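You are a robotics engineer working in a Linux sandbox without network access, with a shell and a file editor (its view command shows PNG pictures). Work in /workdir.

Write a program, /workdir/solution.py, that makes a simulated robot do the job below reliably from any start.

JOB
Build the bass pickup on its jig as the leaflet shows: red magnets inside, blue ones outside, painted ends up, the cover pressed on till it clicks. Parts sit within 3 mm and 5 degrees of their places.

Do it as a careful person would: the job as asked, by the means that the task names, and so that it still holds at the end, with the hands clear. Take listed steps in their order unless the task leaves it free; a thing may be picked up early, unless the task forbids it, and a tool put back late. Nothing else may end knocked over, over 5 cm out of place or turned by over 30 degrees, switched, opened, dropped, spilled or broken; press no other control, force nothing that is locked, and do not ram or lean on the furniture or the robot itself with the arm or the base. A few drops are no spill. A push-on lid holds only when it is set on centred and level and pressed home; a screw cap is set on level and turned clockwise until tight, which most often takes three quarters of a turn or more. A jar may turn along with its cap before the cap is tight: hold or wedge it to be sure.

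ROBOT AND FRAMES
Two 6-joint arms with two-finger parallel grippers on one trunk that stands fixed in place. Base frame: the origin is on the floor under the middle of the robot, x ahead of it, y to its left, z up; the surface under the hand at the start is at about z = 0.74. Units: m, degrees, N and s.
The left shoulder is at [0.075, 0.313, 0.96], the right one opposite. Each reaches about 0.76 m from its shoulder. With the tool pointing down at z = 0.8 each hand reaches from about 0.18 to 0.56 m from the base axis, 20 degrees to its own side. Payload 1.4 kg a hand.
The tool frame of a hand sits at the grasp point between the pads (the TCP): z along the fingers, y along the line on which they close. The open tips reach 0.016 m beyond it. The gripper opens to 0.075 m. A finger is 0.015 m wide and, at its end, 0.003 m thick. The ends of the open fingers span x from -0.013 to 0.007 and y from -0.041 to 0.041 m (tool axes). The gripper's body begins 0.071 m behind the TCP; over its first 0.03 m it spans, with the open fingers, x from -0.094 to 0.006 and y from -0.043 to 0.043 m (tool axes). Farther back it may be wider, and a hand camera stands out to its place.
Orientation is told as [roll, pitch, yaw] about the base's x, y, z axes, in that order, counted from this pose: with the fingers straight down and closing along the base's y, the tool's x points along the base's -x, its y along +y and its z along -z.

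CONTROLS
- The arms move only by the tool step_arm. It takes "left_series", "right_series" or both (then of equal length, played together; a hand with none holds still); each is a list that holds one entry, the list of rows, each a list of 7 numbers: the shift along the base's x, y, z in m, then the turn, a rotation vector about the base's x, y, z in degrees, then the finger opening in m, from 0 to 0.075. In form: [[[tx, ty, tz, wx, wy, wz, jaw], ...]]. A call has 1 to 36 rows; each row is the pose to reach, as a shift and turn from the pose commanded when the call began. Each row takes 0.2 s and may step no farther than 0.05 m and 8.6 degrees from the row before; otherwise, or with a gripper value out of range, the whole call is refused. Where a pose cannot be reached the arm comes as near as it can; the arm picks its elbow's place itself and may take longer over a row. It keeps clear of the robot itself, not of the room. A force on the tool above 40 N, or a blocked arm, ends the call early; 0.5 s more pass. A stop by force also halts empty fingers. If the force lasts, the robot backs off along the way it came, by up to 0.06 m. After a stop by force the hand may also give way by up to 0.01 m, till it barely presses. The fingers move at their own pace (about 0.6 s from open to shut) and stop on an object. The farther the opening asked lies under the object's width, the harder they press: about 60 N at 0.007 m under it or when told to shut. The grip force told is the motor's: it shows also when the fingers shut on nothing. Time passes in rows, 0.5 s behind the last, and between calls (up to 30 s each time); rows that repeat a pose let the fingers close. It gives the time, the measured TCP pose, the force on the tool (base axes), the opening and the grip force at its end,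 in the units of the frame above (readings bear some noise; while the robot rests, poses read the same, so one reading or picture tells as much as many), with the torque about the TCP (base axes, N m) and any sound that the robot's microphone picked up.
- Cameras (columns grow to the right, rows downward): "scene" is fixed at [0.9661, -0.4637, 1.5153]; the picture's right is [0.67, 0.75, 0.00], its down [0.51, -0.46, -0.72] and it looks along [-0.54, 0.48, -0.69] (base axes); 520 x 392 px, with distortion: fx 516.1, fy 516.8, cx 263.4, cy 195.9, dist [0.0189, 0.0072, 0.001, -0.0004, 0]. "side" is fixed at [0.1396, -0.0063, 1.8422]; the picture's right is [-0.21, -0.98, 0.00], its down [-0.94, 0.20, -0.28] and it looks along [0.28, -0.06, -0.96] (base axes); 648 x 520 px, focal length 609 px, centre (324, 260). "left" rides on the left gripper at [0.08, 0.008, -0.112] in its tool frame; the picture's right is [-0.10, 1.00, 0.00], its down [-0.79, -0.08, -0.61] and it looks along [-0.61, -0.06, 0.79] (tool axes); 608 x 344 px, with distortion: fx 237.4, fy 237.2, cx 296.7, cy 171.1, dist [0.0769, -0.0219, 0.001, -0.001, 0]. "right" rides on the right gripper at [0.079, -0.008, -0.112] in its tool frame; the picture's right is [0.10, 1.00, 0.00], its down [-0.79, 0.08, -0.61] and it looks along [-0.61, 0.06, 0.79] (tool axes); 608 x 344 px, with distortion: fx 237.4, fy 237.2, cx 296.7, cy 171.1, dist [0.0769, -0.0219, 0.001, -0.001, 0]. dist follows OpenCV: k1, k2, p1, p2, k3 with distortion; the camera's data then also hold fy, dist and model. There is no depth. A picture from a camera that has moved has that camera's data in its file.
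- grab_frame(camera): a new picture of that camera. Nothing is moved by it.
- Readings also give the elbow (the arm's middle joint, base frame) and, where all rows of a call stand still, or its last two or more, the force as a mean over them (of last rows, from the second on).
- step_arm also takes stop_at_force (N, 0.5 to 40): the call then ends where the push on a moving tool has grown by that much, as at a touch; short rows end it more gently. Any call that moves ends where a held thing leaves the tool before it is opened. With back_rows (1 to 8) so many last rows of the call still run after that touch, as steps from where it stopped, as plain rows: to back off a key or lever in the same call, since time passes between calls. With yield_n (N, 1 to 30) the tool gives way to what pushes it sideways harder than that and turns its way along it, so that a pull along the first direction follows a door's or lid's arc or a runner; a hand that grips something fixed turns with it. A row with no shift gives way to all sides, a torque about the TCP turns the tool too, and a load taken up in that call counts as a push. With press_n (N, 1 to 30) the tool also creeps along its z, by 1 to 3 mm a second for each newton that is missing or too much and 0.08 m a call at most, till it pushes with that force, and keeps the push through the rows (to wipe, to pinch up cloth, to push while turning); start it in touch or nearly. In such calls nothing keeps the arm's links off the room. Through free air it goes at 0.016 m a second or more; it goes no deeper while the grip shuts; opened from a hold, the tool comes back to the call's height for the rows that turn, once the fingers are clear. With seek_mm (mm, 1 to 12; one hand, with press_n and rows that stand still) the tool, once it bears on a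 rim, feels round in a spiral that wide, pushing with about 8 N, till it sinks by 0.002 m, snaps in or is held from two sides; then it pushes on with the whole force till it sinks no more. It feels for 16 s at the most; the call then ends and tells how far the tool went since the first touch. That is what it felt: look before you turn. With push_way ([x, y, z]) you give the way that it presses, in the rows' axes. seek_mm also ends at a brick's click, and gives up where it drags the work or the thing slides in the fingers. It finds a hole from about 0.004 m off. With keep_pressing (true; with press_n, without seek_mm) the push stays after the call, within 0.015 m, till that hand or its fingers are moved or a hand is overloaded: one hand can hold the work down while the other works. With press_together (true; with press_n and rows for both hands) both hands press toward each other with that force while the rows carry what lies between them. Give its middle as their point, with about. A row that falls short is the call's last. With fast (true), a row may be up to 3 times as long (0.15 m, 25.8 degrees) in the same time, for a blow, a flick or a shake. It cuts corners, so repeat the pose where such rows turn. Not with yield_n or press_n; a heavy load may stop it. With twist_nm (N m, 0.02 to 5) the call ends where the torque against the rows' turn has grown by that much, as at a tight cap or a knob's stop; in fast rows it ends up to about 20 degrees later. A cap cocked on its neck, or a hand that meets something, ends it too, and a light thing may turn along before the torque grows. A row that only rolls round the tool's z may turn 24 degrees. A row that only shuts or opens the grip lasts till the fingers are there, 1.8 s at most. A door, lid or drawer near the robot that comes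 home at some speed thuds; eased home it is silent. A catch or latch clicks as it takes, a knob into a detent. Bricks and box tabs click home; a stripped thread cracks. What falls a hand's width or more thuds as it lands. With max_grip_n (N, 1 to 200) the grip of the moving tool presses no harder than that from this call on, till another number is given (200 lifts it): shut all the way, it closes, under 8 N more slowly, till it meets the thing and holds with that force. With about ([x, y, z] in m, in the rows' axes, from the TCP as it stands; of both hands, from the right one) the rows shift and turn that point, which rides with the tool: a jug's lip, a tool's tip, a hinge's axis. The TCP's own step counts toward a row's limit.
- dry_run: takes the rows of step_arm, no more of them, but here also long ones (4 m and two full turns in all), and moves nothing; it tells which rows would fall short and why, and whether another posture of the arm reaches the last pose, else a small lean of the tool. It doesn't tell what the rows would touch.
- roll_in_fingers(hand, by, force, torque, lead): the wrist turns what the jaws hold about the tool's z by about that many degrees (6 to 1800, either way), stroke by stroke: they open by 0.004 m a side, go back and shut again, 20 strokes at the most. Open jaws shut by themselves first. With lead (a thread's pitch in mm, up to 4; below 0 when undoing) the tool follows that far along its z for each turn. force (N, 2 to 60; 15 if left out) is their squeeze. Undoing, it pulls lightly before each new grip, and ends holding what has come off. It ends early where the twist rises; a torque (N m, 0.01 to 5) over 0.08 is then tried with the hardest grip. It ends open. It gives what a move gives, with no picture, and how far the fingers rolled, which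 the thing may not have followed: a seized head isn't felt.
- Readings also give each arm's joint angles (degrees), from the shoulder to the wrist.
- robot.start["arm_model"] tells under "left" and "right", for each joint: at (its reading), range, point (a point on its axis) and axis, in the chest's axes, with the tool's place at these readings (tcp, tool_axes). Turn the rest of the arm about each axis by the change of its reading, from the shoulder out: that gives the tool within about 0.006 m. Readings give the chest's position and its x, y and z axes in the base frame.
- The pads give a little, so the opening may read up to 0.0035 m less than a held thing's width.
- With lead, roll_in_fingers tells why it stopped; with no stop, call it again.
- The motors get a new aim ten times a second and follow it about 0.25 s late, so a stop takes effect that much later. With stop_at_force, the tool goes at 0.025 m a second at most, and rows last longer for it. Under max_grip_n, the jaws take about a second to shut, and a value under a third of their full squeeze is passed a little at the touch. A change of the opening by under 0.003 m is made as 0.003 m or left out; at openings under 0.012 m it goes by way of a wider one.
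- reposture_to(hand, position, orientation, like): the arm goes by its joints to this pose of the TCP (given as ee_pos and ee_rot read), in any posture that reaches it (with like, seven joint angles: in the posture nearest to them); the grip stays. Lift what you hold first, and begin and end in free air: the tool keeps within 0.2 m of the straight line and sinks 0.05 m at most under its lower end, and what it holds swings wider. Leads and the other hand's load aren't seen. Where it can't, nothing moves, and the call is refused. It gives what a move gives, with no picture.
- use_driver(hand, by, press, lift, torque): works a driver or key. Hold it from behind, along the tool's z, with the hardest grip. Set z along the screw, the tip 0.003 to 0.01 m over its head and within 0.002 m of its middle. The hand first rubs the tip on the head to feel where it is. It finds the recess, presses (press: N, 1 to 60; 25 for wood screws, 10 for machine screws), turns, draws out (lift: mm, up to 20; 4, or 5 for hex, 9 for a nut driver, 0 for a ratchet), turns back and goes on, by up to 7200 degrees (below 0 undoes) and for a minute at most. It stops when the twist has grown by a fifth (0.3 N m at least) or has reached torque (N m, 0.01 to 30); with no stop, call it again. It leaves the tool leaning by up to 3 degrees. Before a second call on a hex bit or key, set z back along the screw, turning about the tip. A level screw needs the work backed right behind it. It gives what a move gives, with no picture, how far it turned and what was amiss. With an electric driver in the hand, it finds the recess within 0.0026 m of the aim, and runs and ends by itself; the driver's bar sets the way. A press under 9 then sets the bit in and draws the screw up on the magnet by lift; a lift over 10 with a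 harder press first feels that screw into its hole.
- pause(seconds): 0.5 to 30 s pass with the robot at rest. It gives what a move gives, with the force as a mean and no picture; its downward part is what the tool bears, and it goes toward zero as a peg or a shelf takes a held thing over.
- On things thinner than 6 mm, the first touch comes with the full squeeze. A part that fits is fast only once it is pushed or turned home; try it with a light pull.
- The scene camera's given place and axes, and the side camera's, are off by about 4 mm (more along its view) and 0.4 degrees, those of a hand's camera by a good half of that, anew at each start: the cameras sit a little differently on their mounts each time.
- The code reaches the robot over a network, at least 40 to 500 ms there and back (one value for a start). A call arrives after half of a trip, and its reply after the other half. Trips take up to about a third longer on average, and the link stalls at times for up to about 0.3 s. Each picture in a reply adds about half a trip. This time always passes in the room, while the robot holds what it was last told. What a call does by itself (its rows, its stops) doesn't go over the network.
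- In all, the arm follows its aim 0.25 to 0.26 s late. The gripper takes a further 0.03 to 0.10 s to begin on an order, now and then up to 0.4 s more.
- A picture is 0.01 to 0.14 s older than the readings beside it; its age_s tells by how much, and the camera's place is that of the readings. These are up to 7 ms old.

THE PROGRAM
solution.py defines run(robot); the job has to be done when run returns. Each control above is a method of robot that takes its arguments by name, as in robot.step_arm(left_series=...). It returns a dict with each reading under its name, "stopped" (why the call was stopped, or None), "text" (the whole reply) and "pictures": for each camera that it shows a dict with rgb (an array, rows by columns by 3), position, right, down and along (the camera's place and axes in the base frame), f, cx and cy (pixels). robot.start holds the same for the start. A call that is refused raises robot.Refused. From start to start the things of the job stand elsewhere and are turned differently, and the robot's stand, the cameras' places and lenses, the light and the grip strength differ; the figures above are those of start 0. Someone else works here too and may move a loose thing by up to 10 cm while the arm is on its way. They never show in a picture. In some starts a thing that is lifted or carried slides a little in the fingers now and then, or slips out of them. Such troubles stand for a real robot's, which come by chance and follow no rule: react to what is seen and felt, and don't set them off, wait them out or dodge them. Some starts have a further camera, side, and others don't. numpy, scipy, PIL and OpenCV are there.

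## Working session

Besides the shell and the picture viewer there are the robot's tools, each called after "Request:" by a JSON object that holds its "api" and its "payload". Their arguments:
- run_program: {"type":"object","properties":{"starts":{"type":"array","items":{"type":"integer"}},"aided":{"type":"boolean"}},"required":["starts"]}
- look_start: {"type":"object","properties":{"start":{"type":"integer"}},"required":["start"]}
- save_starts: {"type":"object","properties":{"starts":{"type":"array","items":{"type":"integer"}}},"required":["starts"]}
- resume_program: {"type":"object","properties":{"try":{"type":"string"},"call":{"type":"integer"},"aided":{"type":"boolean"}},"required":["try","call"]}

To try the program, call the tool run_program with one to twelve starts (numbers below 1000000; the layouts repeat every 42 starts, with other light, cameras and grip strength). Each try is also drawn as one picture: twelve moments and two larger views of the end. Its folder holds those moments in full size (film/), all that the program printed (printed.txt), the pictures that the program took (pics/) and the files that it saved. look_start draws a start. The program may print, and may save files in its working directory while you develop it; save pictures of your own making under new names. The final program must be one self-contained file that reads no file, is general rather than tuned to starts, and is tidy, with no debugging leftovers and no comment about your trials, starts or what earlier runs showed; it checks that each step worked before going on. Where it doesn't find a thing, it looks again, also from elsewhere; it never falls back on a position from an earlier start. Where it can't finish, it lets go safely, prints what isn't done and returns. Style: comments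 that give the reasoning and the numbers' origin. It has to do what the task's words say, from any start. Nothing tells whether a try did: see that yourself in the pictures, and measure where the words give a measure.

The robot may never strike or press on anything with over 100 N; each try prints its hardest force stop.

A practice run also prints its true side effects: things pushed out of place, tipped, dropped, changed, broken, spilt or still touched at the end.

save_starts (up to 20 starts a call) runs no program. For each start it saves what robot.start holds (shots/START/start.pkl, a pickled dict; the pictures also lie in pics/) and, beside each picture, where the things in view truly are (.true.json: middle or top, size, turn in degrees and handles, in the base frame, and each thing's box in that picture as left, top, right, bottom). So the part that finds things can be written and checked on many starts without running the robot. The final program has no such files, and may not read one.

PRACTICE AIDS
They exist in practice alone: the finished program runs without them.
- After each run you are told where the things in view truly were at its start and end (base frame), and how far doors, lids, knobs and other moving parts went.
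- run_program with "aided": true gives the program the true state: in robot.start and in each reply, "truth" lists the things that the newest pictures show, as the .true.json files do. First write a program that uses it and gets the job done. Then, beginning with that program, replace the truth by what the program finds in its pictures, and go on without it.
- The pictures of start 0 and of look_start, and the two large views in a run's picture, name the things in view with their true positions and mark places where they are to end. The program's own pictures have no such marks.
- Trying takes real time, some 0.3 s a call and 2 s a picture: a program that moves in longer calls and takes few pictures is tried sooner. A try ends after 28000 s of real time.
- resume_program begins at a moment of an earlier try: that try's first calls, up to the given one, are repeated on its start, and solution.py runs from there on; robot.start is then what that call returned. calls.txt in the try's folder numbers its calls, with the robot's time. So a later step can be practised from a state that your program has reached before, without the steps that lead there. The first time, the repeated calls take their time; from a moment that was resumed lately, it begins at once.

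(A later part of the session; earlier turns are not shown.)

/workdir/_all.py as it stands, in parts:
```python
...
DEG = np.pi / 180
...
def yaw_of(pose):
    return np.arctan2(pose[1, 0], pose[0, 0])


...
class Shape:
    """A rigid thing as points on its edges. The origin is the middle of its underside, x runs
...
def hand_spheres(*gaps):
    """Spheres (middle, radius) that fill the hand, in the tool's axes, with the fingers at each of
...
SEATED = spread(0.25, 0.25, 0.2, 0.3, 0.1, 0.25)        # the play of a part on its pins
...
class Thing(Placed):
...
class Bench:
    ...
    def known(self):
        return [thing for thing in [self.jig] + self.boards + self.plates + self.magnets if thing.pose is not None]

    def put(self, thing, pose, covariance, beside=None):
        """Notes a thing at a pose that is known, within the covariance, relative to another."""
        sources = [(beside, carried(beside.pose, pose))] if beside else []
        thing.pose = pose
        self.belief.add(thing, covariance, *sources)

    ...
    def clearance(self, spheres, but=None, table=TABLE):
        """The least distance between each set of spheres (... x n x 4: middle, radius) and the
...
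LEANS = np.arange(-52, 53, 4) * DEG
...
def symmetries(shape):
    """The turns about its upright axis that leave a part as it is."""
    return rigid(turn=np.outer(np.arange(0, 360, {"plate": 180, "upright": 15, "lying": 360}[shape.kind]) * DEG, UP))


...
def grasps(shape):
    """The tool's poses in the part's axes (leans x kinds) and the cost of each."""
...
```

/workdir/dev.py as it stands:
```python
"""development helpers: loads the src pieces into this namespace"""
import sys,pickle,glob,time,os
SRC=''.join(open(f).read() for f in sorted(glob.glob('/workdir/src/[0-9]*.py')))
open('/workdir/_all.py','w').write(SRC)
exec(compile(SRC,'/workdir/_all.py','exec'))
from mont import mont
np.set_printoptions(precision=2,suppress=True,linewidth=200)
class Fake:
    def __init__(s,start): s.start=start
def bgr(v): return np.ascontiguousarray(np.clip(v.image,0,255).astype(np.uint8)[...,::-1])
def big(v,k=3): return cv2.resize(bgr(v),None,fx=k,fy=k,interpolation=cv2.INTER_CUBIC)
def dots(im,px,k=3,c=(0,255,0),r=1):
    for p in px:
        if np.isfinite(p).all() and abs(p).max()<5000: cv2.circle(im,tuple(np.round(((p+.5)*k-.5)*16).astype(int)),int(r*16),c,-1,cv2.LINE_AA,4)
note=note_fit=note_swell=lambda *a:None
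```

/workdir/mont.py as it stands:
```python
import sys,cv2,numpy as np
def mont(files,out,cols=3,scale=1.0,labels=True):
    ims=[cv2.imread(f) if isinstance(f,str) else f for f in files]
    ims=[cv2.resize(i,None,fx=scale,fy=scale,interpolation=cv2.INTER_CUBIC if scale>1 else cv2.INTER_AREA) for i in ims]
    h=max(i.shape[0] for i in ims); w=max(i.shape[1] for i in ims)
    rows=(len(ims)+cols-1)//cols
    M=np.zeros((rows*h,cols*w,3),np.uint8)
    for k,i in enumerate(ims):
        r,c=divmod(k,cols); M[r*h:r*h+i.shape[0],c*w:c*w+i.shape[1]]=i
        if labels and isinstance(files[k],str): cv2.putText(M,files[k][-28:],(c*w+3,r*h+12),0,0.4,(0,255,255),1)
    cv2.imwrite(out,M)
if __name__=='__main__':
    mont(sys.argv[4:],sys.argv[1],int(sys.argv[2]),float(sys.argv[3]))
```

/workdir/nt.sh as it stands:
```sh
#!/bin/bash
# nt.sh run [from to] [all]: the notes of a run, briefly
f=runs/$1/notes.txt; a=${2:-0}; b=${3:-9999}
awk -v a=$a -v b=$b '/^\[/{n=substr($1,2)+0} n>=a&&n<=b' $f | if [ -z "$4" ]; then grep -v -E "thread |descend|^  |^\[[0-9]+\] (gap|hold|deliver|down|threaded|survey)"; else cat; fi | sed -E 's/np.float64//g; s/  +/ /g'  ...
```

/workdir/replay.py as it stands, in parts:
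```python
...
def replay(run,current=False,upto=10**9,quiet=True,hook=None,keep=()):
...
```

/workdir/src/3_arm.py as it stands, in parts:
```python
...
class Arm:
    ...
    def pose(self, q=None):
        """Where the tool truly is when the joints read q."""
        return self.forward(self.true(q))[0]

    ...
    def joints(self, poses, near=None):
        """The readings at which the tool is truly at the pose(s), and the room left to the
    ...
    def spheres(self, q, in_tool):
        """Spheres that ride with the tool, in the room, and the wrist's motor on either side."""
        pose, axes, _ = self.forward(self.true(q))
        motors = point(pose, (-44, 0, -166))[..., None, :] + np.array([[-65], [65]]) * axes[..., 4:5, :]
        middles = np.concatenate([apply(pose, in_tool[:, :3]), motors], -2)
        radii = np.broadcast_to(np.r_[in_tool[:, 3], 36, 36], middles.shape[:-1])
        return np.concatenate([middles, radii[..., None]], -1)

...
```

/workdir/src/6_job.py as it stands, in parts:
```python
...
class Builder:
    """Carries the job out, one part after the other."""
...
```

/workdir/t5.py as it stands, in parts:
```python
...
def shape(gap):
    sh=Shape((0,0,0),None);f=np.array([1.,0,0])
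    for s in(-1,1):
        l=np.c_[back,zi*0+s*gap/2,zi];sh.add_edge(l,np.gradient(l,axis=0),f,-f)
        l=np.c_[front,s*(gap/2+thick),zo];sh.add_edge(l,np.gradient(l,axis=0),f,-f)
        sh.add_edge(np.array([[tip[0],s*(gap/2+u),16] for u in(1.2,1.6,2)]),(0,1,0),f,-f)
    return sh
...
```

```bash
cd /workdir; ./nt.sh 049_start283 0 140 a | grep -v slabs | head -120
```

```text
[15] survey 
 jig [562.60 52.20 740.00] -90 0 
 plate board [561.00 266.90 740.00] -90 0 
 magnet board [ 563.90 -163.30 740.00] -89 0 
 baseplate [470.90 320.30 748.10] 177 7 
 coil [ 585.50 -106.00 751.70] -69 1 
 top plate [567.70 264.30 756.70] -180 1 
 cover [568.10 194.10 749.30] -180 0 
 blue magnet [533.30 -97.60 745.00] 0 0 
 red magnet [ 473.70 -146.80 740.00] 0 0 
 red magnet [ 477.40 -217.00 740.00] 0 0 
 blue magnet [ 478.20 -252.20 740.00] 0 0
[15] route baseplate left c3.0 lean20 x-10 z0.6 yaw-3
[23] descend baseplate [-3.12 -0.30 -2.34] -0.51 
[24] gap 41.50
[26] hold [ 0.04 -0.05 0.66 -0.02 0.49 0.15]
[26] deliver 0.96 3 0.00
[30] thread [-0.34 -2.17 9.26 -0.54 0.67 -0.01] [ 0.00 1.09 0.00 -0.36 -0.15 0.02]
[32] thread [-0.59 -4.42 11.72 -1.08 0.64 0.05] [ 0.00 1.36 0.00 -0.06 -0.31 -0.03]
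[34] thread [-1.59 -7.21 16.71 -1.77 0.77 0.02] [ 0.00 1.87 0.00 0.24 -0.28 0.00]
[36] thread [-2.29 -8.72 19.98 -2.16 0.95 -0.01] [ 0.00 2.19 0.00 0.37 -0.23 0.03]
[38] thread [ -3.84 -13.25 29.84 -3.14 1.40 -0.05] [ 0.00 3.22 0.00 0.69 -0.24 0.05]
[40] thread [ -4.33 -12.67 32.07 -3.06 1.52 -0.08] [ 0.00 3.44 0.00 0.45 -0.05 0.05]
[42] thread [ -4.06 -11.54 30.21 -2.69 1.29 -0.10] [0.00 3.24 0.00 0.37 0.02 0.07]
[44] thread [ -4.30 -11.87 32.46 -2.92 1.46 -0.13] [0.00 3.48 0.00 0.26 0.04 0.10]
[46] thread [ -4.78 -13.00 37.09 -3.16 1.41 -0.14] [0.00 3.96 0.00 0.21 0.08 0.11]
[48] thread [-1.21 -2.98 1.64 0.29 -0.16 -0.05] [0.00 0.17 0.00 0.66 0.08 0.05]
[50] thread [-1.27 -3.00 0.95 0.34 -0.68 -0.07] [0.00 0.09 0.00 0.74 0.10 0.07]
[52] thread [-1.25 -2.88 1.07 0.60 -0.67 0.01] [ 0.00 0.10 0.00 0.69 0.11 -0.02]
[54] thread [-1.31 -2.91 0.95 0.94 -0.53 0.11] [ 0.00 0.08 0.00 0.71 0.13 -0.13]
[56] thread [-1.29 -2.60 1.01 1.33 -0.42 0.35] [ 0.00 0.09 0.00 0.61 0.18 -0.39]
[56] missed
[57] deliver 1.82 3 0.00
[61] thread [-0.89 -2.03 7.72 -0.56 0.34 0.00] [ 0.00 0.88 0.00 -0.18 0.08 -0.02]
[63] thread [-2.97 -8.35 17.72 -2.06 0.76 0.03] [ 0.00 1.88 0.00 0.61 0.10 -0.05]
[65] thread [-3.11 -8.57 19.53 -2.06 0.72 0.04] [ 0.00 2.07 0.00 0.52 0.13 -0.06]
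[67] thread [ -4.22 -11.74 27.13 -2.79 1.17 0.00] [ 0.00 2.86 0.00 0.69 0.12 -0.04]
[69] thread [ -3.38 -10.81 27.81 -2.62 4.50 -0.00] [ 0.00 3.12 0.00 0.04 -0.66 -0.14]
[70] deliver 6.04 5 4.00
[74] thread [-2.53 1.08 4.39 -0.17 0.19 -0.24] [ 0.00 0.39 0.00 -0.39 1.02 0.13]
[76] thread [-2.03 -0.15 4.04 -0.50 0.04 -0.20] [ 0.00 0.39 0.00 -0.15 0.71 0.13]
[78] thread [-1.35 -1.76 3.80 -0.87 -0.31 -0.13] [0.00 0.41 0.00 0.14 0.31 0.12]
[80] thread [-0.99 -2.94 4.72 -1.15 -0.56 -0.06] [0.00 0.54 0.00 0.24 0.08 0.09]
[82] thread [-1.06 -2.93 4.85 -1.16 -0.60 -0.06] [0.00 0.55 0.00 0.23 0.10 0.08]
[84] thread [-0.90 -2.26 4.71 -1.01 -0.64 -0.09] [0.00 0.54 0.00 0.08 0.12 0.11]
[86] thread [-0.89 -2.06 1.20 -1.00 -0.57 -0.08] [0.00 0.14 0.00 0.43 0.09 0.10]
[88] thread [-0.92 -1.45 0.67 -0.65 -0.31 0.16] [ 0.00 0.08 0.00 0.32 0.17 -0.18]
[90] thread [-0.95 -1.28 0.72 -0.66 -0.36 0.01] [ 0.00 0.08 0.00 0.30 0.20 -0.02]
[92] thread [-0.79 1.00 -7.53 -0.01 -0.80 0.11] [ 0.00 -0.06 0.00 -0.12 0.39 -0.18]
[92] threaded
[97] left baseplate 1.15 0.02 0.24
[97] route coil left c11.2 lean-44 x-37 z8.2 yaw-70
[103] descend coil [-4.44 2.34 -7.57] -3.23 
[107] descend coil [ 1.64 -1.12 2.93] 1.13 
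[111] descend coil [ 6.16 -3.20 3.86] 4.69 
[115] descend coil [-0.02 0.27 2.66] 0.08 
[116] gap 29.10
[118] hold [ 0.61 -0.06 1.42 0.01 -0.19 -0.13]
[118] deliver 0.00 3 0.00
[119] !! stopped in row 6 (left hand): the held thing left the tool; the commanded pose is now the measured one | []
[119] TROUBLE the coil slipped out of the fingers
[138] survey 
 jig [564.80 48.70 740.00] -90 0 
 plate board [565.30 263.50 740.00] -90 0 
 magnet board [ 564.00 -166.90 740.00] -90 0 
 baseplate [564.10 49.10 755.50] -90 0 
 coil [580.90 -89.90 751.50] -81 0 
 top plate [572.00 260.80 756.70] 180 0 
 cover [571.70 190.80 749.30] 180 0 
 blue magnet [ 534.00 -100.90 745.00] 0 0 
 red magnet [ 473.90 -149.50 740.00] 0 0 
 red magnet [ 477.00 -219.60 740.00] 0 0 
 blue magnet [ 477.20 -254.40 740.00] 0 0
[138] route coil left c1000004.8 lean24 x-10 z6.1 yaw-81
[138] press right 16.25 0.00 1000000.21
[138] TROUBLE no hand can press on the coil
```

View /workdir/runs/049_start283/film.png

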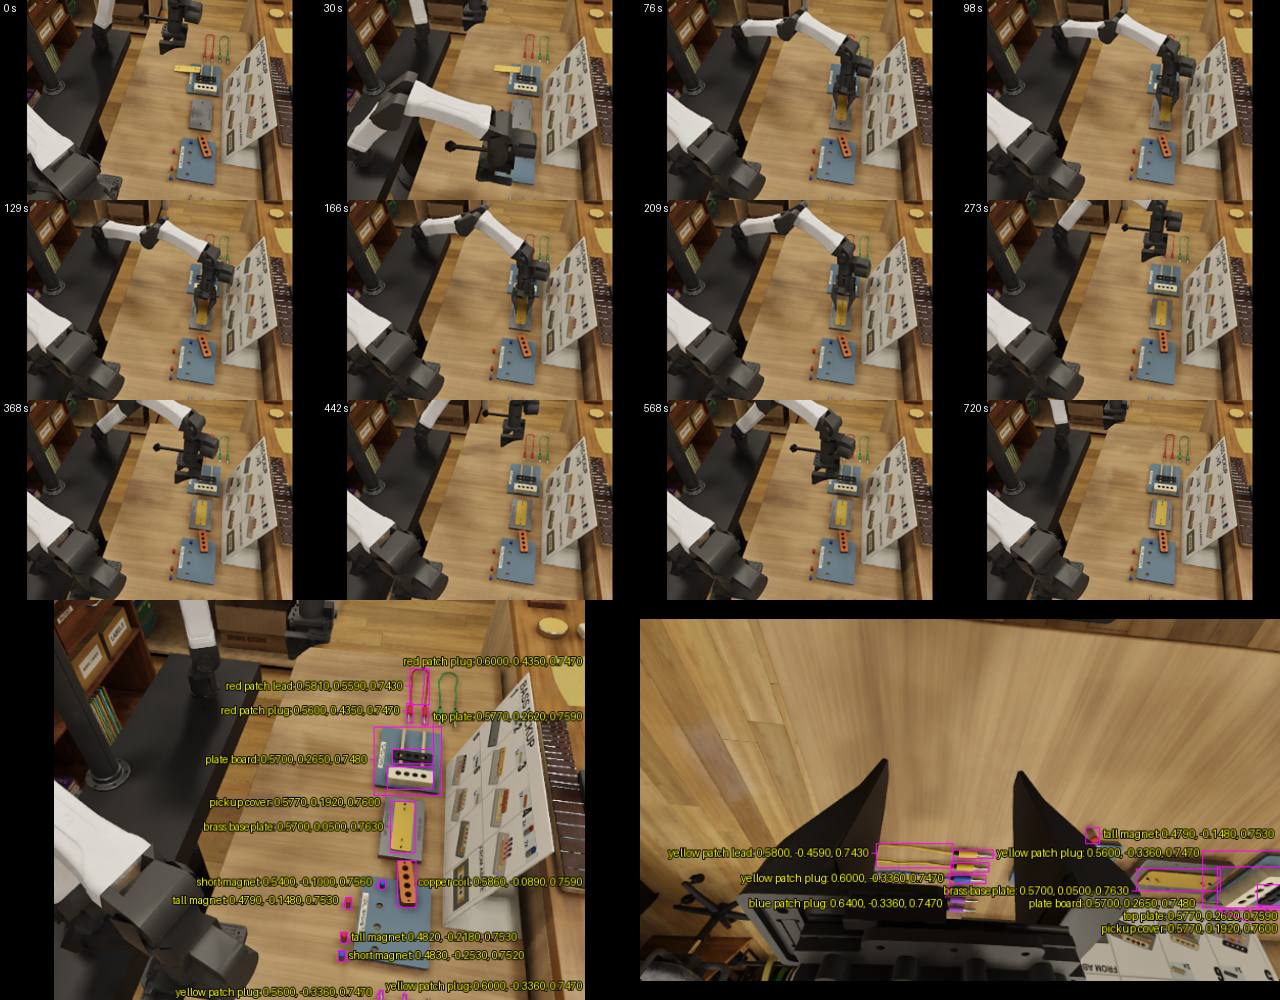

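```bash
cd /workdir && cat > t95.py <<'E'
from replay import *
import numpy as np,pickle
class Stop(BaseException):pass
def hook(g):
    od=g['Builder'].drag
    def drag(self,part):raise Stop()
    g['Builder'].drag=drag;G.update(g=g)
G={}
try:replay('049_start283',hook=hook)
except Stop:pass
g=G['g'];b=g['builder'];B=b.bench
pickle.dump(dict(things=[(t.name,t.pose) for t in B.known()],leaflet=(B.leaflet.pose,B.leaflet.shape.size),bias=[a.bias.values+a.sag.values for a in b.arms],start=g['L'][0][2]),open('s283.pkl','wb'))
globals().update({k:v for k,v in g.items() if not k.startswith('__') and k not in 'gbBG'})
part=B.plates[1];print(part.pose.round(2),B.leaflet.pose[:3,3],B.leaflet.shape.size,[(a.bias.values/DEG).round(1) for a in b.arms])
for arm in b.arms:
  for turn in symmetries(part.shape):
    tools=part.pose@turn@grasps(part.shape)[0];q,room=arm.joints(tools.reshape(-1,4,4));cl=B.clearance(arm.spheres(q,hand_spheres(27,41)),part).reshape(tools.shape[:2]);room=room.reshape(cl.shape);q=q.reshape(cl.shape+(6,))
    print(arm.name,yaw_of(part.pose@turn)/DEG)
    for i,l in enumerate(LEANS):
        k=room[i].argmax()
        if room[i,k]>-3:
            k2=np.where(room[i]>1.5,cl[i],-99).argmax()
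            print('  ',round(l/DEG),'best room',room[i,k].round(1),(q[i,k]/DEG).round(),'| best clear',k2,cl[i,k2].round(1),room[i,k2].round(1))
E
timeout 570 python t95.py
```

```text
Traceback (most recent call last):
  File "/workdir/t95.py", line 12, in <module>
    pickle.dump(dict(things=[(t.name,t.pose) for t in B.known()],leaflet=(B.leaflet.pose,B.leaflet.shape.size),bias=[a.bias.values+a.sag.values for a in b.arms],start=g['L'][0][2]),open('s283.pkl','wb'))
                                                                                                                                                                       ~^^^^^
KeyError: 'L'
```

```bash
cd /workdir && sed -n 1,327p src/1_base.py
```

```text
"""Builds the bass pickup on its jig: baseplate, coil, magnets, top plate, cover.

The holes leave about 0.3 mm of play and their lead-ins catch about 1 mm, while the arms'
readings are off by degrees and their joints stick and slip. So every part is measured by its
edges in a hand camera, and a held part is steered onto its seat as both are seen in one picture.

Lengths are in mm and angles in radians; they are converted only where the robot is called.
Poses are 4x4 matrices. A "twist" is a small move (shift, turn) in the moved thing's own axes.
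"""
import re
from contextlib import suppress
from itertools import product

import cv2
import numpy as np
from scipy.linalg import block_diag
from scipy.ndimage import gaussian_filter1d
from scipy.spatial.transform import Rotation

DEG = np.pi / 180
TABLE = 740.0                       # height of the table top, from the task
UP = np.array([0.0, 0.0, 1.0])
inv = np.linalg.inv
norm = np.linalg.norm


class Trouble(Exception):
    """A step did not work out; the message says what was noticed."""


# ---------------------------------------------------------------- geometry

def rigid(shift=(0, 0, 0), turn=(0, 0, 0)):
    """Pose(s) from shift(s) and rotation vector(s)."""
    shift, turn = np.broadcast_arrays(np.asarray(shift, float), np.asarray(turn, float))
    poses = np.tile(np.eye(4), shift.shape[:-1] + (1, 1))
    poses[..., :3, :3] = Rotation.from_rotvec(turn.reshape(-1, 3).copy()).as_matrix().reshape(shift.shape + (3,))
    poses[..., :3, 3] = shift
    return poses


def from_twist(twist):
    return rigid(twist[..., :3], twist[..., 3:])


def turn_of(pose):
    matrix = pose[..., :3, :3]
    return Rotation.from_matrix(matrix.reshape(-1, 3, 3).copy()).as_rotvec().reshape(matrix.shape[:-1])


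def to_twist(pose):
    return np.concatenate([pose[..., :3, 3], turn_of(pose)], -1)


def apply(pose, points):
    """The points (n x 3) moved by one pose or by each of many."""
    return np.asarray(points, float) @ np.swapaxes(pose[..., :3, :3], -1, -2) + pose[..., None, :3, 3]


def point(pose, local):
    return pose[..., :3, :3] @ np.asarray(local, float) + pose[..., :3, 3]


def flat(x, y, z, yaw=0.0):
    return rigid((x, y, z), (0, 0, yaw))


def yaw_of(pose):
    return np.arctan2(pose[1, 0], pose[0, 0])


def tilt_of(pose):
    return np.arccos(np.clip(pose[..., 2, 2], -1, 1))


def lifted(pose, height):
    return rigid((0, 0, height)) @ pose


def drawn_back(tool, distance):
    """The tool's pose(s) as nearly straight up as goes without moving along the closing line."""
    up = UP - tool[..., :3, 1] * tool[..., 2:3, 1]
    return rigid(distance * up / norm(up, axis=-1, keepdims=True)) @ tool


def carried(source, target):
    """The matrix that turns a twist of the source pose into that of a target fixed to it."""
    relative = inv(target) @ source
    turn = relative[:3, :3]
    return np.block([[turn, np.cross(relative[:3, 3], turn.T).T], [np.zeros((3, 3)), turn]])


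def spread(*sigmas):
    """Covariance of a twist from three deviations in mm and three in degrees."""
    return np.diag(np.square(np.array(sigmas) * [1, 1, 1, DEG, DEG, DEG]))


FINGERS_DOWN = np.diag([-1.0, 1.0, -1.0, 1.0])      # the tool's axes at zero roll, pitch and yaw


def tool_pose(position, yaw=0.0, lean=0.0):
    """Fingers down, then leant about their closing line (above 0 the camera rises)."""
    return rigid(position, (0, 0, yaw)) @ rigid(turn=(0, lean, 0)) @ FINGERS_DOWN


# ---------------------------------------------------------------- what things look like

class Shape:
    """A rigid thing as points on its edges. The origin is the middle of its underside, x runs
    along it and z is up. Each point has the edge's direction and the normals of the two faces
    that meet there, which tell from where the edge is seen. skin: points, with normals, that
    show its tint; halo: points just outside its outline, which should not."""

    def __init__(self, size, colour, corner=0.0, kind="plate"):
        self.size, self.colour, self.corner = np.array(size, float), colour, corner
        self.kind = kind            # "plate", or for a magnet "upright" or "lying"
        self.holes, self.posts, self.in_air, self.tint = [], [], self, colour
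        self.tipping = None         # if it lies the wrong way up: a pose from which it falls over rightly
        self.swell = 0.15           # pixels by which blur may move the whole outline in or out
        self.edges, self.skin, self.halo = np.zeros((0, 17)), np.zeros((0, 6)), np.zeros((0, 6))

    def add_edge(self, points, along, face_a, face_b, crease=True, depth=0.0):
        """crease: shows also where both faces are in sight. depth: height of the wall under
        (or, below 0, over) the edge, whose other rim blurs into it when seen from above."""
        columns = [np.broadcast_to(c, points.shape) for c in (points, along, face_a, face_b, -depth * UP)]
        extra = np.tile([float(crease), float(depth < 0)], (len(points), 1))
        self.edges = np.vstack([self.edges, np.hstack(columns + [extra])])

    def add_rim(self, points, normals, height, depth, crease, foot_shows):
        along = np.cross(UP, normals)
        self.add_edge(points + height * UP, along, UP, normals, crease, depth)
        if foot_shows:
            self.add_edge(points, along, -UP, normals, False, -depth)

    def fallen(self, tint, tipping):
        """Makes this the shape of a fallen part, which is righted by a turn about x or y (degrees)."""
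        pose = rigid(turn=np.array(tipping + (0,)) * DEG)
        self.tint, self.tipping = tint, lifted(pose, -apply(pose, self.corners())[:, 2].min())
        return self

    def width_in(self, grasp):
        """Its size along the line on which the fingers close, with the tool at that pose in its axes."""
        return self.size[np.abs(grasp[..., :3, 1]).argmax(-1)]

    def corners(self, margin=0.0):
        half = self.size[:2] / 2 + margin
        return np.array([(a * half[0], b * half[1], z) for a in (-1, 1) for b in (-1, 1) for z in (0, self.size[2])])


def ring(count):
    angles = (np.arange(count) + 0.5) * 2 * np.pi / count
    return np.c_[np.cos(angles), np.sin(angles), np.zeros(count)]


def rectangle(length, width, corner, pitch):
    """Points round a rectangle with round corners, and the outward normal at each."""
    inner = np.array([length / 2 - corner, width / 2 - corner, 0])
    normals = [ring(12)] if corner else []
    points = [np.sign(n) * inner + n * corner for n in normals]
    for axis in (0, 1):
        count = max(int(2 * inner[1 - axis] / pitch), min(7, int(inner[1 - axis])))
        run = np.outer((np.arange(count) + 0.5) / count * 2 - 1, np.eye(3)[1 - axis] * inner[1 - axis])
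        for outward in (np.eye(3)[axis], -np.eye(3)[axis]):
            points.append(run + outward * (inner[axis] + corner))
            normals.append(np.tile(outward, (count, 1)))
    return np.vstack(points), np.vstack(normals)


def slab(size, corner, colour, holes=(), posts=(), shaded=True):
    """A plate with round corners, holes (x, y, radius) and posts on its top (x, y, length,
    width, height). shaded: its walls look unlike its top."""
    shape = Shape(size, colour, corner)
    shape.holes, shape.posts = holes, posts
    length, width, height = size
    points, normals = rectangle(length, width, corner, length / 36)
    shape.halo = np.vstack([np.c_[points + margin * normals + z * UP, way * normals][start::4]
                            for margin, start in ((3, 0), (9, 2)) for z, way in ((0, 1), (height, -1))])
    shape.add_rim(points, normals, height, shaded * height, shaded, True)
    for x, y, radius in holes:
        outward = ring(14 if radius > 4 else 6)
        shape.add_rim(outward * radius + (x, y, 0), -outward, height, 0, shaded, not shaded)
    for x, y, long, wide, high in posts:
        if wide > 5:                # a pin is too thin for its two sides to be told apart
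            points, normals = rectangle(long, wide, 0, 8)
            shape.add_rim(points + (x, y, 0), normals, height + high, 0, True, False)
    shape.skin = np.array([(x, y, height, *UP) for x in np.linspace(3 - length / 2, length / 2 - 3, 12)
                           for y in np.linspace(3 - width / 2, width / 2 - 3, 4)
                           if all(np.hypot(x - a, y - b) > radius + 1.5 for a, b, radius in holes)])
    return shape


def rod(length, colour, foot_shows=False, side_points=0):
    """A magnet: 12 mm thick, its painted end 4.6 mm long with a 1.2 mm chamfer."""
    shape = Shape((12, 12, length), colour, 6, "upright")
    shape.swell, out = 0.5, ring(24)
    along, slope = np.cross(UP, out), (out + UP) / np.sqrt(2)
    shape.add_edge(out * 4.8 + length * UP, along, UP, slope, False)
    aslant = out - 0.45 * UP        # only from such a slant does the end's shade change at this ring
    shape.add_edge(out * 4.2 + length * UP, along, aslant, aslant)
    shape.add_edge(out * 6 + (length - 1.2) * UP, along, slope, out, False)
    shape.add_edge(out * 6 + (length - 4.6) * UP, along, out, out)
    for radius, height in [(6, length - 2.9)] + [(5.6, height) for height in np.linspace(1.5, length - 6, side_points)]:
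        shape.add_edge(out * radius + height * UP, UP, out + 0.13 * along, out - 0.13 * along, False)
    if foot_shows:
        shape.add_edge(out * 5.5, along, -UP, out, False)
    shape.skin = np.vstack([np.c_[out * 3 + length * UP, out * 0 + UP], np.c_[out * 6 + (length - 2.5) * UP, out]])
    shape.halo = np.vstack([np.c_[out * 8 + (length - 7) * UP, out], np.c_[out * 8 + length * UP, -out]])
    return shape


def upright_rod(length, colour):
    """Upright, the bare steel mirrors the table and gives no edges to trust. In the air its
    foot stands out from what is behind it."""
    shape = rod(length, colour)
    shape.in_air = rod(length, colour, foot_shows=True)
    return shape


def lying_rod(length, colour):
    """On its side, with the painted end toward -x, its steel mirrors the ceiling. That shows which
    way it points, and tells it from other things of its paint's colour.
    The hand can lean by under 40 degrees either way at the table, so it is let go 14 degrees
    short of upright, on its foot's rim. It would topple from 23 degrees on; from 14 it rights itself."""
    shape, pose = rod(length, colour, foot_shows=True, side_points=16), rigid((length / 2, 0, 6), (0, -np.pi / 2, 0))
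    shape.size, shape.corner, shape.kind = shape.size[::-1], 0.0, "lying"
    shape.edges[:, :15] = (shape.edges[:, :15].reshape(-1, 3) @ pose[:3, :3].T).reshape(-1, 15)
    shape.edges[:, :3] += pose[:3, 3]
    bare = np.linspace(7 - length / 2, length / 2 - 2, 6)
    shape.skin = np.array([(x, y, 11.6, *UP) for x in bare for y in (-1.5, 0, 1.5)])
    shape.halo = np.array([(x, y, 8, *UP) for x in bare for y in (-10, 10)]
                          + [(x, y, 11.6, *UP) for x in (2 - length / 2, length / 2 + 4) for y in (-2, 0, 2)])
    return shape.fallen("steel", (0, 76))


def postures(plate, under, hollow=False):
    """How a thick plate may lie after a fall: upright, upside down or on its side. It topples on
    from 102 degrees end over end and from 38 degrees sideways, so it is turned some 10 more."""
    length, width, height = plate.size
    over = slab(plate.size, plate.corner, plate.colour, [] if hollow else plate.holes)
    if hollow:
        points, normals = rectangle(length - 5.4, width - 5.4, plate.corner - 2.7, length / 36)
        over.add_rim(points, -normals, height, 0, True, False)
    on_side = slab((length, height, width), 0, plate.colour)
    return [plate, over.fallen(under, (0, 112)), on_side.fallen(plate.colour, (50, 0))]


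# Sizes are as measured on the parts; the leaflet gives the order and the colours.
BORES = (-29.25, -9.75, 9.75, 29.25)
MAGNET_ROW = ("blue", "red", "red", "blue")
JIG = slab((159.3, 88.6, 15), 0, "grey", posts=[(x, 0, 4, 4, 12) for x in (-58, 58)])
BASEPLATE = slab((130.2, 42.2, 5), 5.4, "brass", [(x, 0, 2.25) for x in (-58, 58)],
                 posts=[(x, 0, 3.5, 3.5, 10) for x in (-42, 42)])
COIL = slab((94.6, 29.25, 14), 7.6, "copper", [(x, 0, 6.15) for x in BORES] + [(x, 0, 1.95) for x in (-42, 42)])
TOP_PLATE = slab((96, 30, 4), 6.35, "black", [(x, 0, 6.5) for x in BORES], shaded=False)
COVER = slab((103, 37.1, 21), 5.3, "cream", [(x, 0, 6.75) for x in BORES])
POSTURES = {"copper": postures(COIL, "black"), "cream": postures(COVER, "shaded cream", hollow=True)}
UPRIGHT_MAGNET = {"blue": upright_rod(23, "blue"), "red": upright_rod(26, "red")}
LYING_MAGNET = {"blue": lying_rod(23, "blue"), "red": lying_rod(26, "red")}
PLATE_BOARD = slab((200, 149.5, 10), 6.3, "slate", posts=[(-33, y, 121.6, 7.7, 7) for y in (-19.5, 31.4)])
MAGNET_BOARD = slab((170, 135, 12), 6.7, "slate", [(x, -30, 6.6) for x in (-66, -22, 22, 66)])
MAGNET_HOLE_DEPTH = 7.0
WEIGHT = {"brass": 2.3, "copper": 1.4, "black": 0.15, "cream": 0.25, "red": 0.2, "blue": 0.2}     # N

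# Colours as logarithms relative to the table's wood, which takes out each camera's cast and gain.
# The ranges are those measured on the parts, glare included. "Pink" is red + 0.65 blue: the
# wood's grain leaves it unchanged, so it tells pale brass and copper from the table.
COLOURS = {     # red/green, blue/green, pink, green
    "wood": ((-0.08, 0.13), (-0.16, 0.13), (-0.045, 0.06), (-0.8, 0.25)),
    "grey": ((-0.26, -0.08), (0.2, 0.46), (-0.02, 0.12), (-0.9, 0.6)),
    "paper": ((-0.26, -0.08), (0.16, 0.46), (-0.06, 0.12), (-0.6, 0.8)),
    "slate": ((-0.5, -0.24), (0.3, 0.6), (-0.15, 0.03), (-1.0, 0.2)),
    "brass": ((-0.17, 0.3), (-0.85, 0.19), (-0.5, -0.045), (-1.0, 0.7)),
    "copper": ((-0.1, 0.7), (-0.45, 0.3), (0.07, 0.5), (-1.5, 0.6)),
    "cream": ((-0.24, -0.09), (0.13, 0.33), (-0.06, 0.06), (0.06, 0.8)),
    "shaded cream": ((-0.24, -0.07), (-0.06, 0.33), (-0.1, 0.05), (-0.7, 0.8)),
    "steel": ((-0.24, -0.09), (0.2, 0.44), (0.01, 0.1), (-2.0, 0.6)),
    "black": ((-0.33, 0.0), (0.1, 0.55), (-0.1, 0.2), (-2.5, -0.6)),
    "red": ((0.2, 3.0), (0.05, 0.8), (0.42, 4.0), (-3.3, 0.2)),
    "blue": ((-2.0, -0.2), (0.62, 2.0), (-0.5, 0.5), (-2.5, 0.2)),
}
COLOUR_SOFTNESS = np.float32([0.03, 0.04, 0.02, 0.1])

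# One finger in the tool's axes, measured from pictures of it, as cross-sections from the tip
# back: z, x of its back edge, x of its front (camera) edge, thickness.
FINGER = np.array([(16, -9, 6, 2.9), (5, -14, 6, 4.9), (-11.3, -26, 6, 7.85), (-23, -39, 6, 12.7),
                   (-38, -60, 6, 19), (-50, -95, 7, 23.5), (-66, -95, 7, 25)], float)
TIP_CORNERS = np.array([(6.0, 0, 16), (-9, 0, 16)])     # the line on which the fingers end
FINGERTIP = TIP_CORNERS.mean(0)


def lower_corner(lean):
    return TIP_CORNERS[1 * (lean > 0)]


def finger_section(z, gap, side):
    """The corners of a finger's cross-section: inner back, inner front, outer front, outer back."""
    back, front, thick = (np.interp(-z, -FINGER[:, 0], column) for column in FINGER.T[1:])
    inner, outer = side * gap / 2, side * (gap / 2 + thick)
    return np.array([(back, inner, z), (front, inner, z), (front, outer, z), (back, outer, z)])


def finger_shape(gap):
    """The outline of the open fingers' ends as their own camera sees it. The inner line is that
    of a rounded edge, so it has its own measured points."""
    shape = Shape((0, 0, 0), None)
    facing = np.array([1.0, 0, 0])
    for side in (-1, 1):
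        inner = [(np.interp(z, (-18, 0, 3, 12), (-28.7, -17.3, -14.9, -6.7)), side * gap / 2, z)
                 for z in range(10, -13, -2)]
        outer = [finger_section(z, gap, side)[2] for z in range(13, -30, -3)]
        end = [(5.9, side * (gap / 2 + y), 16) for y in np.linspace(1.2, 2, 5)]
        for line in map(np.array, (inner, outer, end)):
            shape.add_edge(line, np.gradient(line, axis=0), facing, -facing)
    return shape


def hand_spheres(*gaps):
    """Spheres (middle, radius) that fill the hand, in the tool's axes, with the fingers at each of
    the gaps. Body and camera are larger than measured by a few mm, to keep that far off."""
    spheres = [(x, y, -82, 22) for x in (-77, -45, -12) for y in (-37, 0, 37)]
    spheres += [(45, 0, -110, 22), (97, 8, -113, 28), (97, -8, -113, 28), (-44, 0, -130, 40)]
    for gap, z in product(gaps, (14.5, 10, 5, -1, -8, -17, -28, -40, -52)):
        (back, inner, _), _, (front, outer, _), _ = finger_section(z, gap, 1)
        radius = (outer - inner) / 2
        spheres += [(x, side * (inner + radius), z, radius)
                    for x in np.linspace(back + radius, front - radius, 4) for side in (-1, 1)]
    return np.array(spheres)
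```

```bash
cd /workdir && sed -i "s/,start=g\['L'\]\[0\]\[2\])/,start=b.arms[0].robot.start)/" t95.py && timeout 570 python t95.py
```

```text
(no output)
```

```bash
cd /workdir && cat > st283.py <<'E'
from dev import *
def load(f):
    S=pickle.load(open(f,'rb'));b=Builder(Fake(S['start']));B=b.bench;left=list(S['things'])
    for t in [B.jig]+B.boards+B.plates+B.magnets:
        k=[i for i,x in enumerate(left) if x[0]==t.name]
        if k:B.put(t,left.pop(k[0])[1],SEATED)
    B.leaflet=Thing('l',Shape(S['leaflet'][1],None));B.leaflet.pose=S['leaflet'][0]
    for a,v in zip(b.arms,S['bias']):a.bias.values=v
    return b
E
cat > t96.py <<'E'
from st283 import *
b=load('s283.pkl');B=b.bench
part=B.plates[1];print(part.pose.round(2),B.leaflet.pose[:3,3],B.leaflet.shape.size,[(a.bias.values/DEG).round(1) for a in b.arms])
for arm in b.arms:
  for turn in symmetries(part.shape):
    tools=part.pose@turn@grasps(part.shape)[0];q,room=arm.joints(tools.reshape(-1,4,4));cl=B.clearance(arm.spheres(q,hand_spheres(27,41)),part).reshape(tools.shape[:2]);room=room.reshape(cl.shape);q=q.reshape(cl.shape+(6,))
    print(arm.name,yaw_of(part.pose@turn)/DEG)
    for i,l in enumerate(LEANS):
        k=room[i].argmax()
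        if room[i,k]>-3:
            k2=np.where(room[i]>1.5,cl[i],-99).argmax()
            print('  ',round(l/DEG),'best room',room[i,k].round(1),(q[i,k]/DEG).round(),'| best clear',k2,cl[i,k2].round(1),room[i,k2].round(1))
E
timeout 570 python t96.py
```

```text
[[  0.16   0.99   0.   580.95]
 [ -0.99   0.16   0.   -89.92]
 [  0.    -0.     1.   751.47]
 [  0.     0.     0.     1.  ]] [725.66  48.99 707.09] [150. 448. 320.] [array([ 0.3,  0.3, -0.3,  1.1, -0.2, -0.4]), array([-1.2,  1. , -1.1,  2.6, -3.1, -1.9])]
left -81.0596206676138
   -52 best room 12.2 [ 25.  70.  53.  20.  49. -41.] | best clear 5 -22.9 4.5
   -48 best room 8.7 [ 26.  72.  46.  28.  53. -43.] | best clear 13 -17.3 8.6
   -44 best room 3.9 [ 27.  76.  36.  37.  56. -44.] | best clear 13 -7.1 3.8
left 98.9403793323862
right -81.0596206676138
right 98.9403793323862
```

```bash
cd /workdir && cat > t97.py <<'E'
import glob,re
for d in sorted(glob.glob('runs/04[1-9]_*/notes.txt')):
    seq=[];route=''
    for l in list(open(d))+['x']:
        if ' thread ' in l:
            v=[float(x) for x in re.findall(r'-?\d+\.\d+',l)];seq.append(v[2]);call=l.split()[0]
        else:
            if len(seq)>=2 and max(seq)-seq[0]>4:print(d[5:18],call,route[:60],seq)
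            seq=[]
            if ' route ' in l:route=l.split('] ')[1].strip()
E
python t97.py; ./nt.sh 049_start305 | grep -v slabs | head -50;  ./nt.sh 049_start272 | grep -v slabs | head -70; grep -h landed runs/049*/notes.txt
```

```text
042_start212/ [97] route coil right c4.7 lean-40 x-10 z7.8 yaw-60 [7.25, 10.35, 10.92, 11.57, 11.45, 10.58, -3.96]
042_start213/ [127] route coil right c7.8 lean-44 x-18 z8.2 yaw-33 [7.26, 9.06, 9.41, 12.11, 11.2, 14.89, 14.89, 7.53, 7.38, 9.23, -5.33]
042_start213/ [372] route cover left c7.9 lean-44 x-18 z15.2 yaw14 [1.6, 2.75, 3.84, 4.41, 14.56, 12.63, 9.07, -0.42, -3.51]
042_start221/ [45] route baseplate left c7.9 lean16 x55 z0.1 yaw107 [9.27, 7.16, 13.32, 11.07, 8.64, 7.95, -1.48, -10.27]
043_start227/ [321] route cover left c1.6 lean-16 x-18 z12.1 yaw5 [9.84, 10.8, 12.65, 12.87, 17.62, 18.02, 18.47, -1.81, -11.44]
043_start229/ [244] route red magnet right c3.8 lean24 x-2 z15.9 yaw120 [0.55, 3.02, 4.26, 9.44, 11.59, 14.36, 20.05, 16.8, -4.24]
043_start229/ [346] route cover left c2.2 lean-24 x-10 z13.1 yaw-22 [9.75, 12.35, 14.85, 22.11, 21.59, 25.88, 28.31, 31.32, 31.68, -0.46, -0.75, -3.96]
048_start257/ [44] route baseplate left c4.5 lean-24 x-18 z3.5 yaw-12 [10.63, 11.52, 13.54, 15.35, 15.53, 12.35, -2.4, -10.88]
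048_start257/ [299] route top plate left c4.1 lean-28 x-10 z1.5 yaw-3 [6.59, 10.22, 10.66, 5.56, 5.8, 7.74, -1.12, -7.18]
049_start272/ [151] route red magnet left c6.5 lean-24 x2 z15.9 yaw-45 [1.19, 2.2, 4.2, 7.52, 7.26, 7.04, 6.6, -1.8, -9.85]
049_start283/ [56] route baseplate left c3.0 lean20 x-10 z0.6 yaw-3 [9.26, 11.72, 16.71, 19.98, 29.84, 32.07, 30.21, 32.46, 37.09, 1.64, 0.95, 1.07, 0.95, 1.01]
049_start283/ [69] route baseplate left c3.0 lean20 x-10 z0.6 yaw-3 [7.72, 17.72, 19.53, 27.13, 27.81]
049_start305/ [106] route coil right c5.1 lean-44 x-10 z8.2 yaw14 [2.76, 4.91, 5.41, 8.04, -5.24]
049_start305/ [156] route red magnet right c3.8 lean40 x-3 z16.6 yaw135 [3.32, 7.93, -3.49]
[15] lying blue 0.98 [ 504.00 -109.00 740.00] -110.00
[15] route baseplate left c8.3 lean16 x55 z0.1 yaw107
[28] !! stopped in row 4 (left hand): the held thing left the tool; the commanded pose is now the measured one | []
[28] TROUBLE the baseplate slipped out of the fingers
[48] lying blue 0.98 [ 502.00 -111.00 740.00] -110.00
[48] route baseplate left c10.4 lean16 x55 z0.1 yaw105
[60] slid [ 1.03 0.25 -4.34 0.27 -5.24 -0.29] [ 1.14 0.20 -5.21 0.07 -5.82 -0.27]
[62] slid [ 0.48 -0.16 -4.58 0.38 -4.41 0.19] [ 0.56 -0.24 -5.65 0.31 -4.98 0.24]
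[83] left baseplate 1.07 -0.08 0.15
[83] route coil right c5.1 lean-44 x-10 z8.2 yaw14
[113] left coil 0.63 -0.35 1.01
[113] route red magnet right c2.0 lean24 x-2 z15.9 yaw90
[138] left red magnet 0.21 -1.21 0.52
[138] route red magnet right c3.8 lean40 x-3 z16.6 yaw135
[164] left red magnet 0.07 -2.14 0.88
[164] route blue magnet right c6.6 lean4 x-0 z12.5 yaw-0 ->rest [390.00 0.00]
[182] left blue magnet [390.93 -0.29 740.01]
[182] route blue magnet left c1.6 lean28 x-2 z13.0 yaw45
[217] left blue magnet 0.44 0.02 0.60
[217] route blue magnet right c6.2 lean-4 x-6 z1.3 yaw67 ->rest [390.00 0.00]
[238] left blue magnet [390.89 -0.51 740.00]
[238] route blue magnet right c1.1 lean32 x0 z4.8 yaw-45 ->rest [390.00 0.00]
[268] route blue magnet right c7.9 lean-28 x2 z15.0 yaw-0
[281] slid [-0.64 -0.13 -1.21 0.13 -1.88 -0.00] [ 0.38 -0.11 -1.58 0.14 -3.39 -0.00]
[312] missed
[332] left blue magnet 0.13 -0.53 0.52
[332] route top plate left c10.2 lean-36 x-10 z2.4 yaw-1
[368] left top plate 1.12 0.00 0.53
[370] top plate [-1.05 -0.36 -0.01 0.04 -0.00 0.04]
[370] route cover left c5.1 lean32 x-2 z14.0 yaw-95
[383] slid [ 0.12 -0.09 -3.78 -0.15 -3.95 0.36] [-0.87 -0.12 -6.69 -0.00 -1.46 0.14]
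[404] left cover 2.20 1.29 1.08
[404] route cover left c6.8 lean32 x8 z18.0 yaw89
[440] left cover 0.08 1.41 1.36
[440] press right 75 -32.00 6.13
[461] pushed 4 [-0.9, -1.5, 6.7] ((0.0), (41.25163748528144)) [-1.73 -2.14 19.96]
[462] pushed 10 [-0.1, -1.3, 10.6] ((0.0), (83.6865177989747)) [-2.69 -3.66 17.38]
[463] pushed 15 [0.3, 0.4, 17.3] ((0.0), (117.78215844431088)) [-2.29 -4.71 15.26]
[464] pushed 20 [-1.8, -1.2, 20.8] ((0.1), (137.2679375805977)) [-3.35 -5.63 12.97]
[465] !! None | ['heard: snap']
[465] pushed 24 [-4.1, -1.6, 24.9] ((0.25), (137.74810287766246)) [-3.10 -5.56 10.06]
[471] left cover 0.48 0.90 1.60
[15] route baseplate left c6.3 lean12 x8 z-0.4 yaw16
[19] replan [ 6.61 36.03 3.41 2.40 4.60 -1.26]
[19] route baseplate left c7.5 lean12 x8 z-0.4 yaw18
[21] replan [ 7.31 0.55 3.96 -2.12 1.83 -0.75]
[21] route baseplate left c8.5 lean-32 x-10 z2.0 yaw18
[23] replan [ 30.11 -2.90 -15.06 -2.40 0.33 1.61]
[23] route baseplate left c6.4 lean16 x-2 z2.5 yaw18
[33] !! stopped in row 9 (left hand): the held thing left the tool; the commanded pose is now the measured one | []
[33] TROUBLE the baseplate slipped out of the fingers
[52] route baseplate left c7.8 lean16 x8 z0.1 yaw34
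[80] left baseplate 0.94 -0.03 0.28
[80] route coil right c8.7 lean-44 x-18 z8.2 yaw-7
[112] left coil 0.66 -0.20 0.49
[112] route red magnet left c6.5 lean-24 x2 z15.9 yaw-45
[156] left red magnet 0.30 -0.61 0.92
[156] route blue magnet right c9.0 lean4 x-0 z12.5 yaw90 ->rest [390.00 -0.00]
[176] left blue magnet [388.62 0.82 740.01]
[176] route blue magnet left c4.0 lean36 x-3 z13.4 yaw45
[207] left blue magnet 0.53 -1.02 0.61
[207] route blue magnet right c9.3 lean-32 x2 z13.2 yaw-0
[218] slid [ 1.85 -0.09 0.61 0.17 -2.02 0.00] [ 0.24 -0.15 1.88 0.04 -5.58 0.00]
[218] TROUBLE the blue magnet lies so in the hand that it can't go to its seat
[229] left blue magnet [392.30 1.25 740.01]
[243] route blue magnet left c9.0 lean36 x-3 z13.4 yaw45
[278] left blue magnet 0.25 -3.29 0.34
[278] route red magnet left c10.1 lean-32 x2 z16.2 yaw-45
[289] slid [ 1.82 -0.19 1.04 -0.13 -1.37 -0.00] [ 0.25 -0.08 2.29 -0.11 -3.71 0.00]
[308] left red magnet 0.18 -0.23 0.50
[308] route top plate left c11.4 lean-40 x-10 z2.8 yaw-2
[317] slid [ 0.37 -0.01 -7.83 0.96 8.94 -0.26] [ 1.28 -0.15 -8.28 1.06 9.06 -0.43]
[337] missed
[357] left top plate 1.00 -0.20 0.06
[359] top plate [-0.86 0.42 -0.02 -0.02 0.00 -0.06]
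[359] route cover left c8.2 lean-40 x-10 z18.8 yaw-1
[393] missed
[404] slid [ 2.95 -0.04 1.60 0.19 -5.23 -0.39] [ 3.47 -0.07 1.45 0.17 -5.32 -0.41]
[416] left cover 2.18 1.16 1.16
[416] route cover left c8.0 lean44 x-10 z19.2 yaw89
[453] left cover 2.10 1.22 1.01
[453] route cover left c8.1 lean44 x-10 z19.2 yaw88
[490] left cover 1.93 1.14 1.21
[490] press left 75 -28.00 5.38
[501] pushed 4 [-1.1, 0.8, 4.8] ((0.0), (35.50988577981809)) [ 0.63 1.12 20.57]
[502] pushed 10 [-2.3, 0.6, 10.3] ((0.0), (74.26508068644793)) [-0.15 -0.23 18.91]
[503] pushed 15 [-1.3, -0.1, 16.1] ((0.0), (105.042608077921)) [-0.99 -1.70 18.10]
[504] pushed 20 [0.1, -1.0, 21.5] ((0.0), (134.48557297080507)) [-1.83 -5.49 14.67]
[505] !! None | ['heard: snap']
[505] pushed 24 [-5.0, 2.1, 26.6] ((0.15000000000000002), (134.77007209414694)) [-1.67 -3.89 13.62]
[511] left cover 0.30 0.82 1.04
[448] descend cover [1.12 1.50 4.84] 1.52 landed
```

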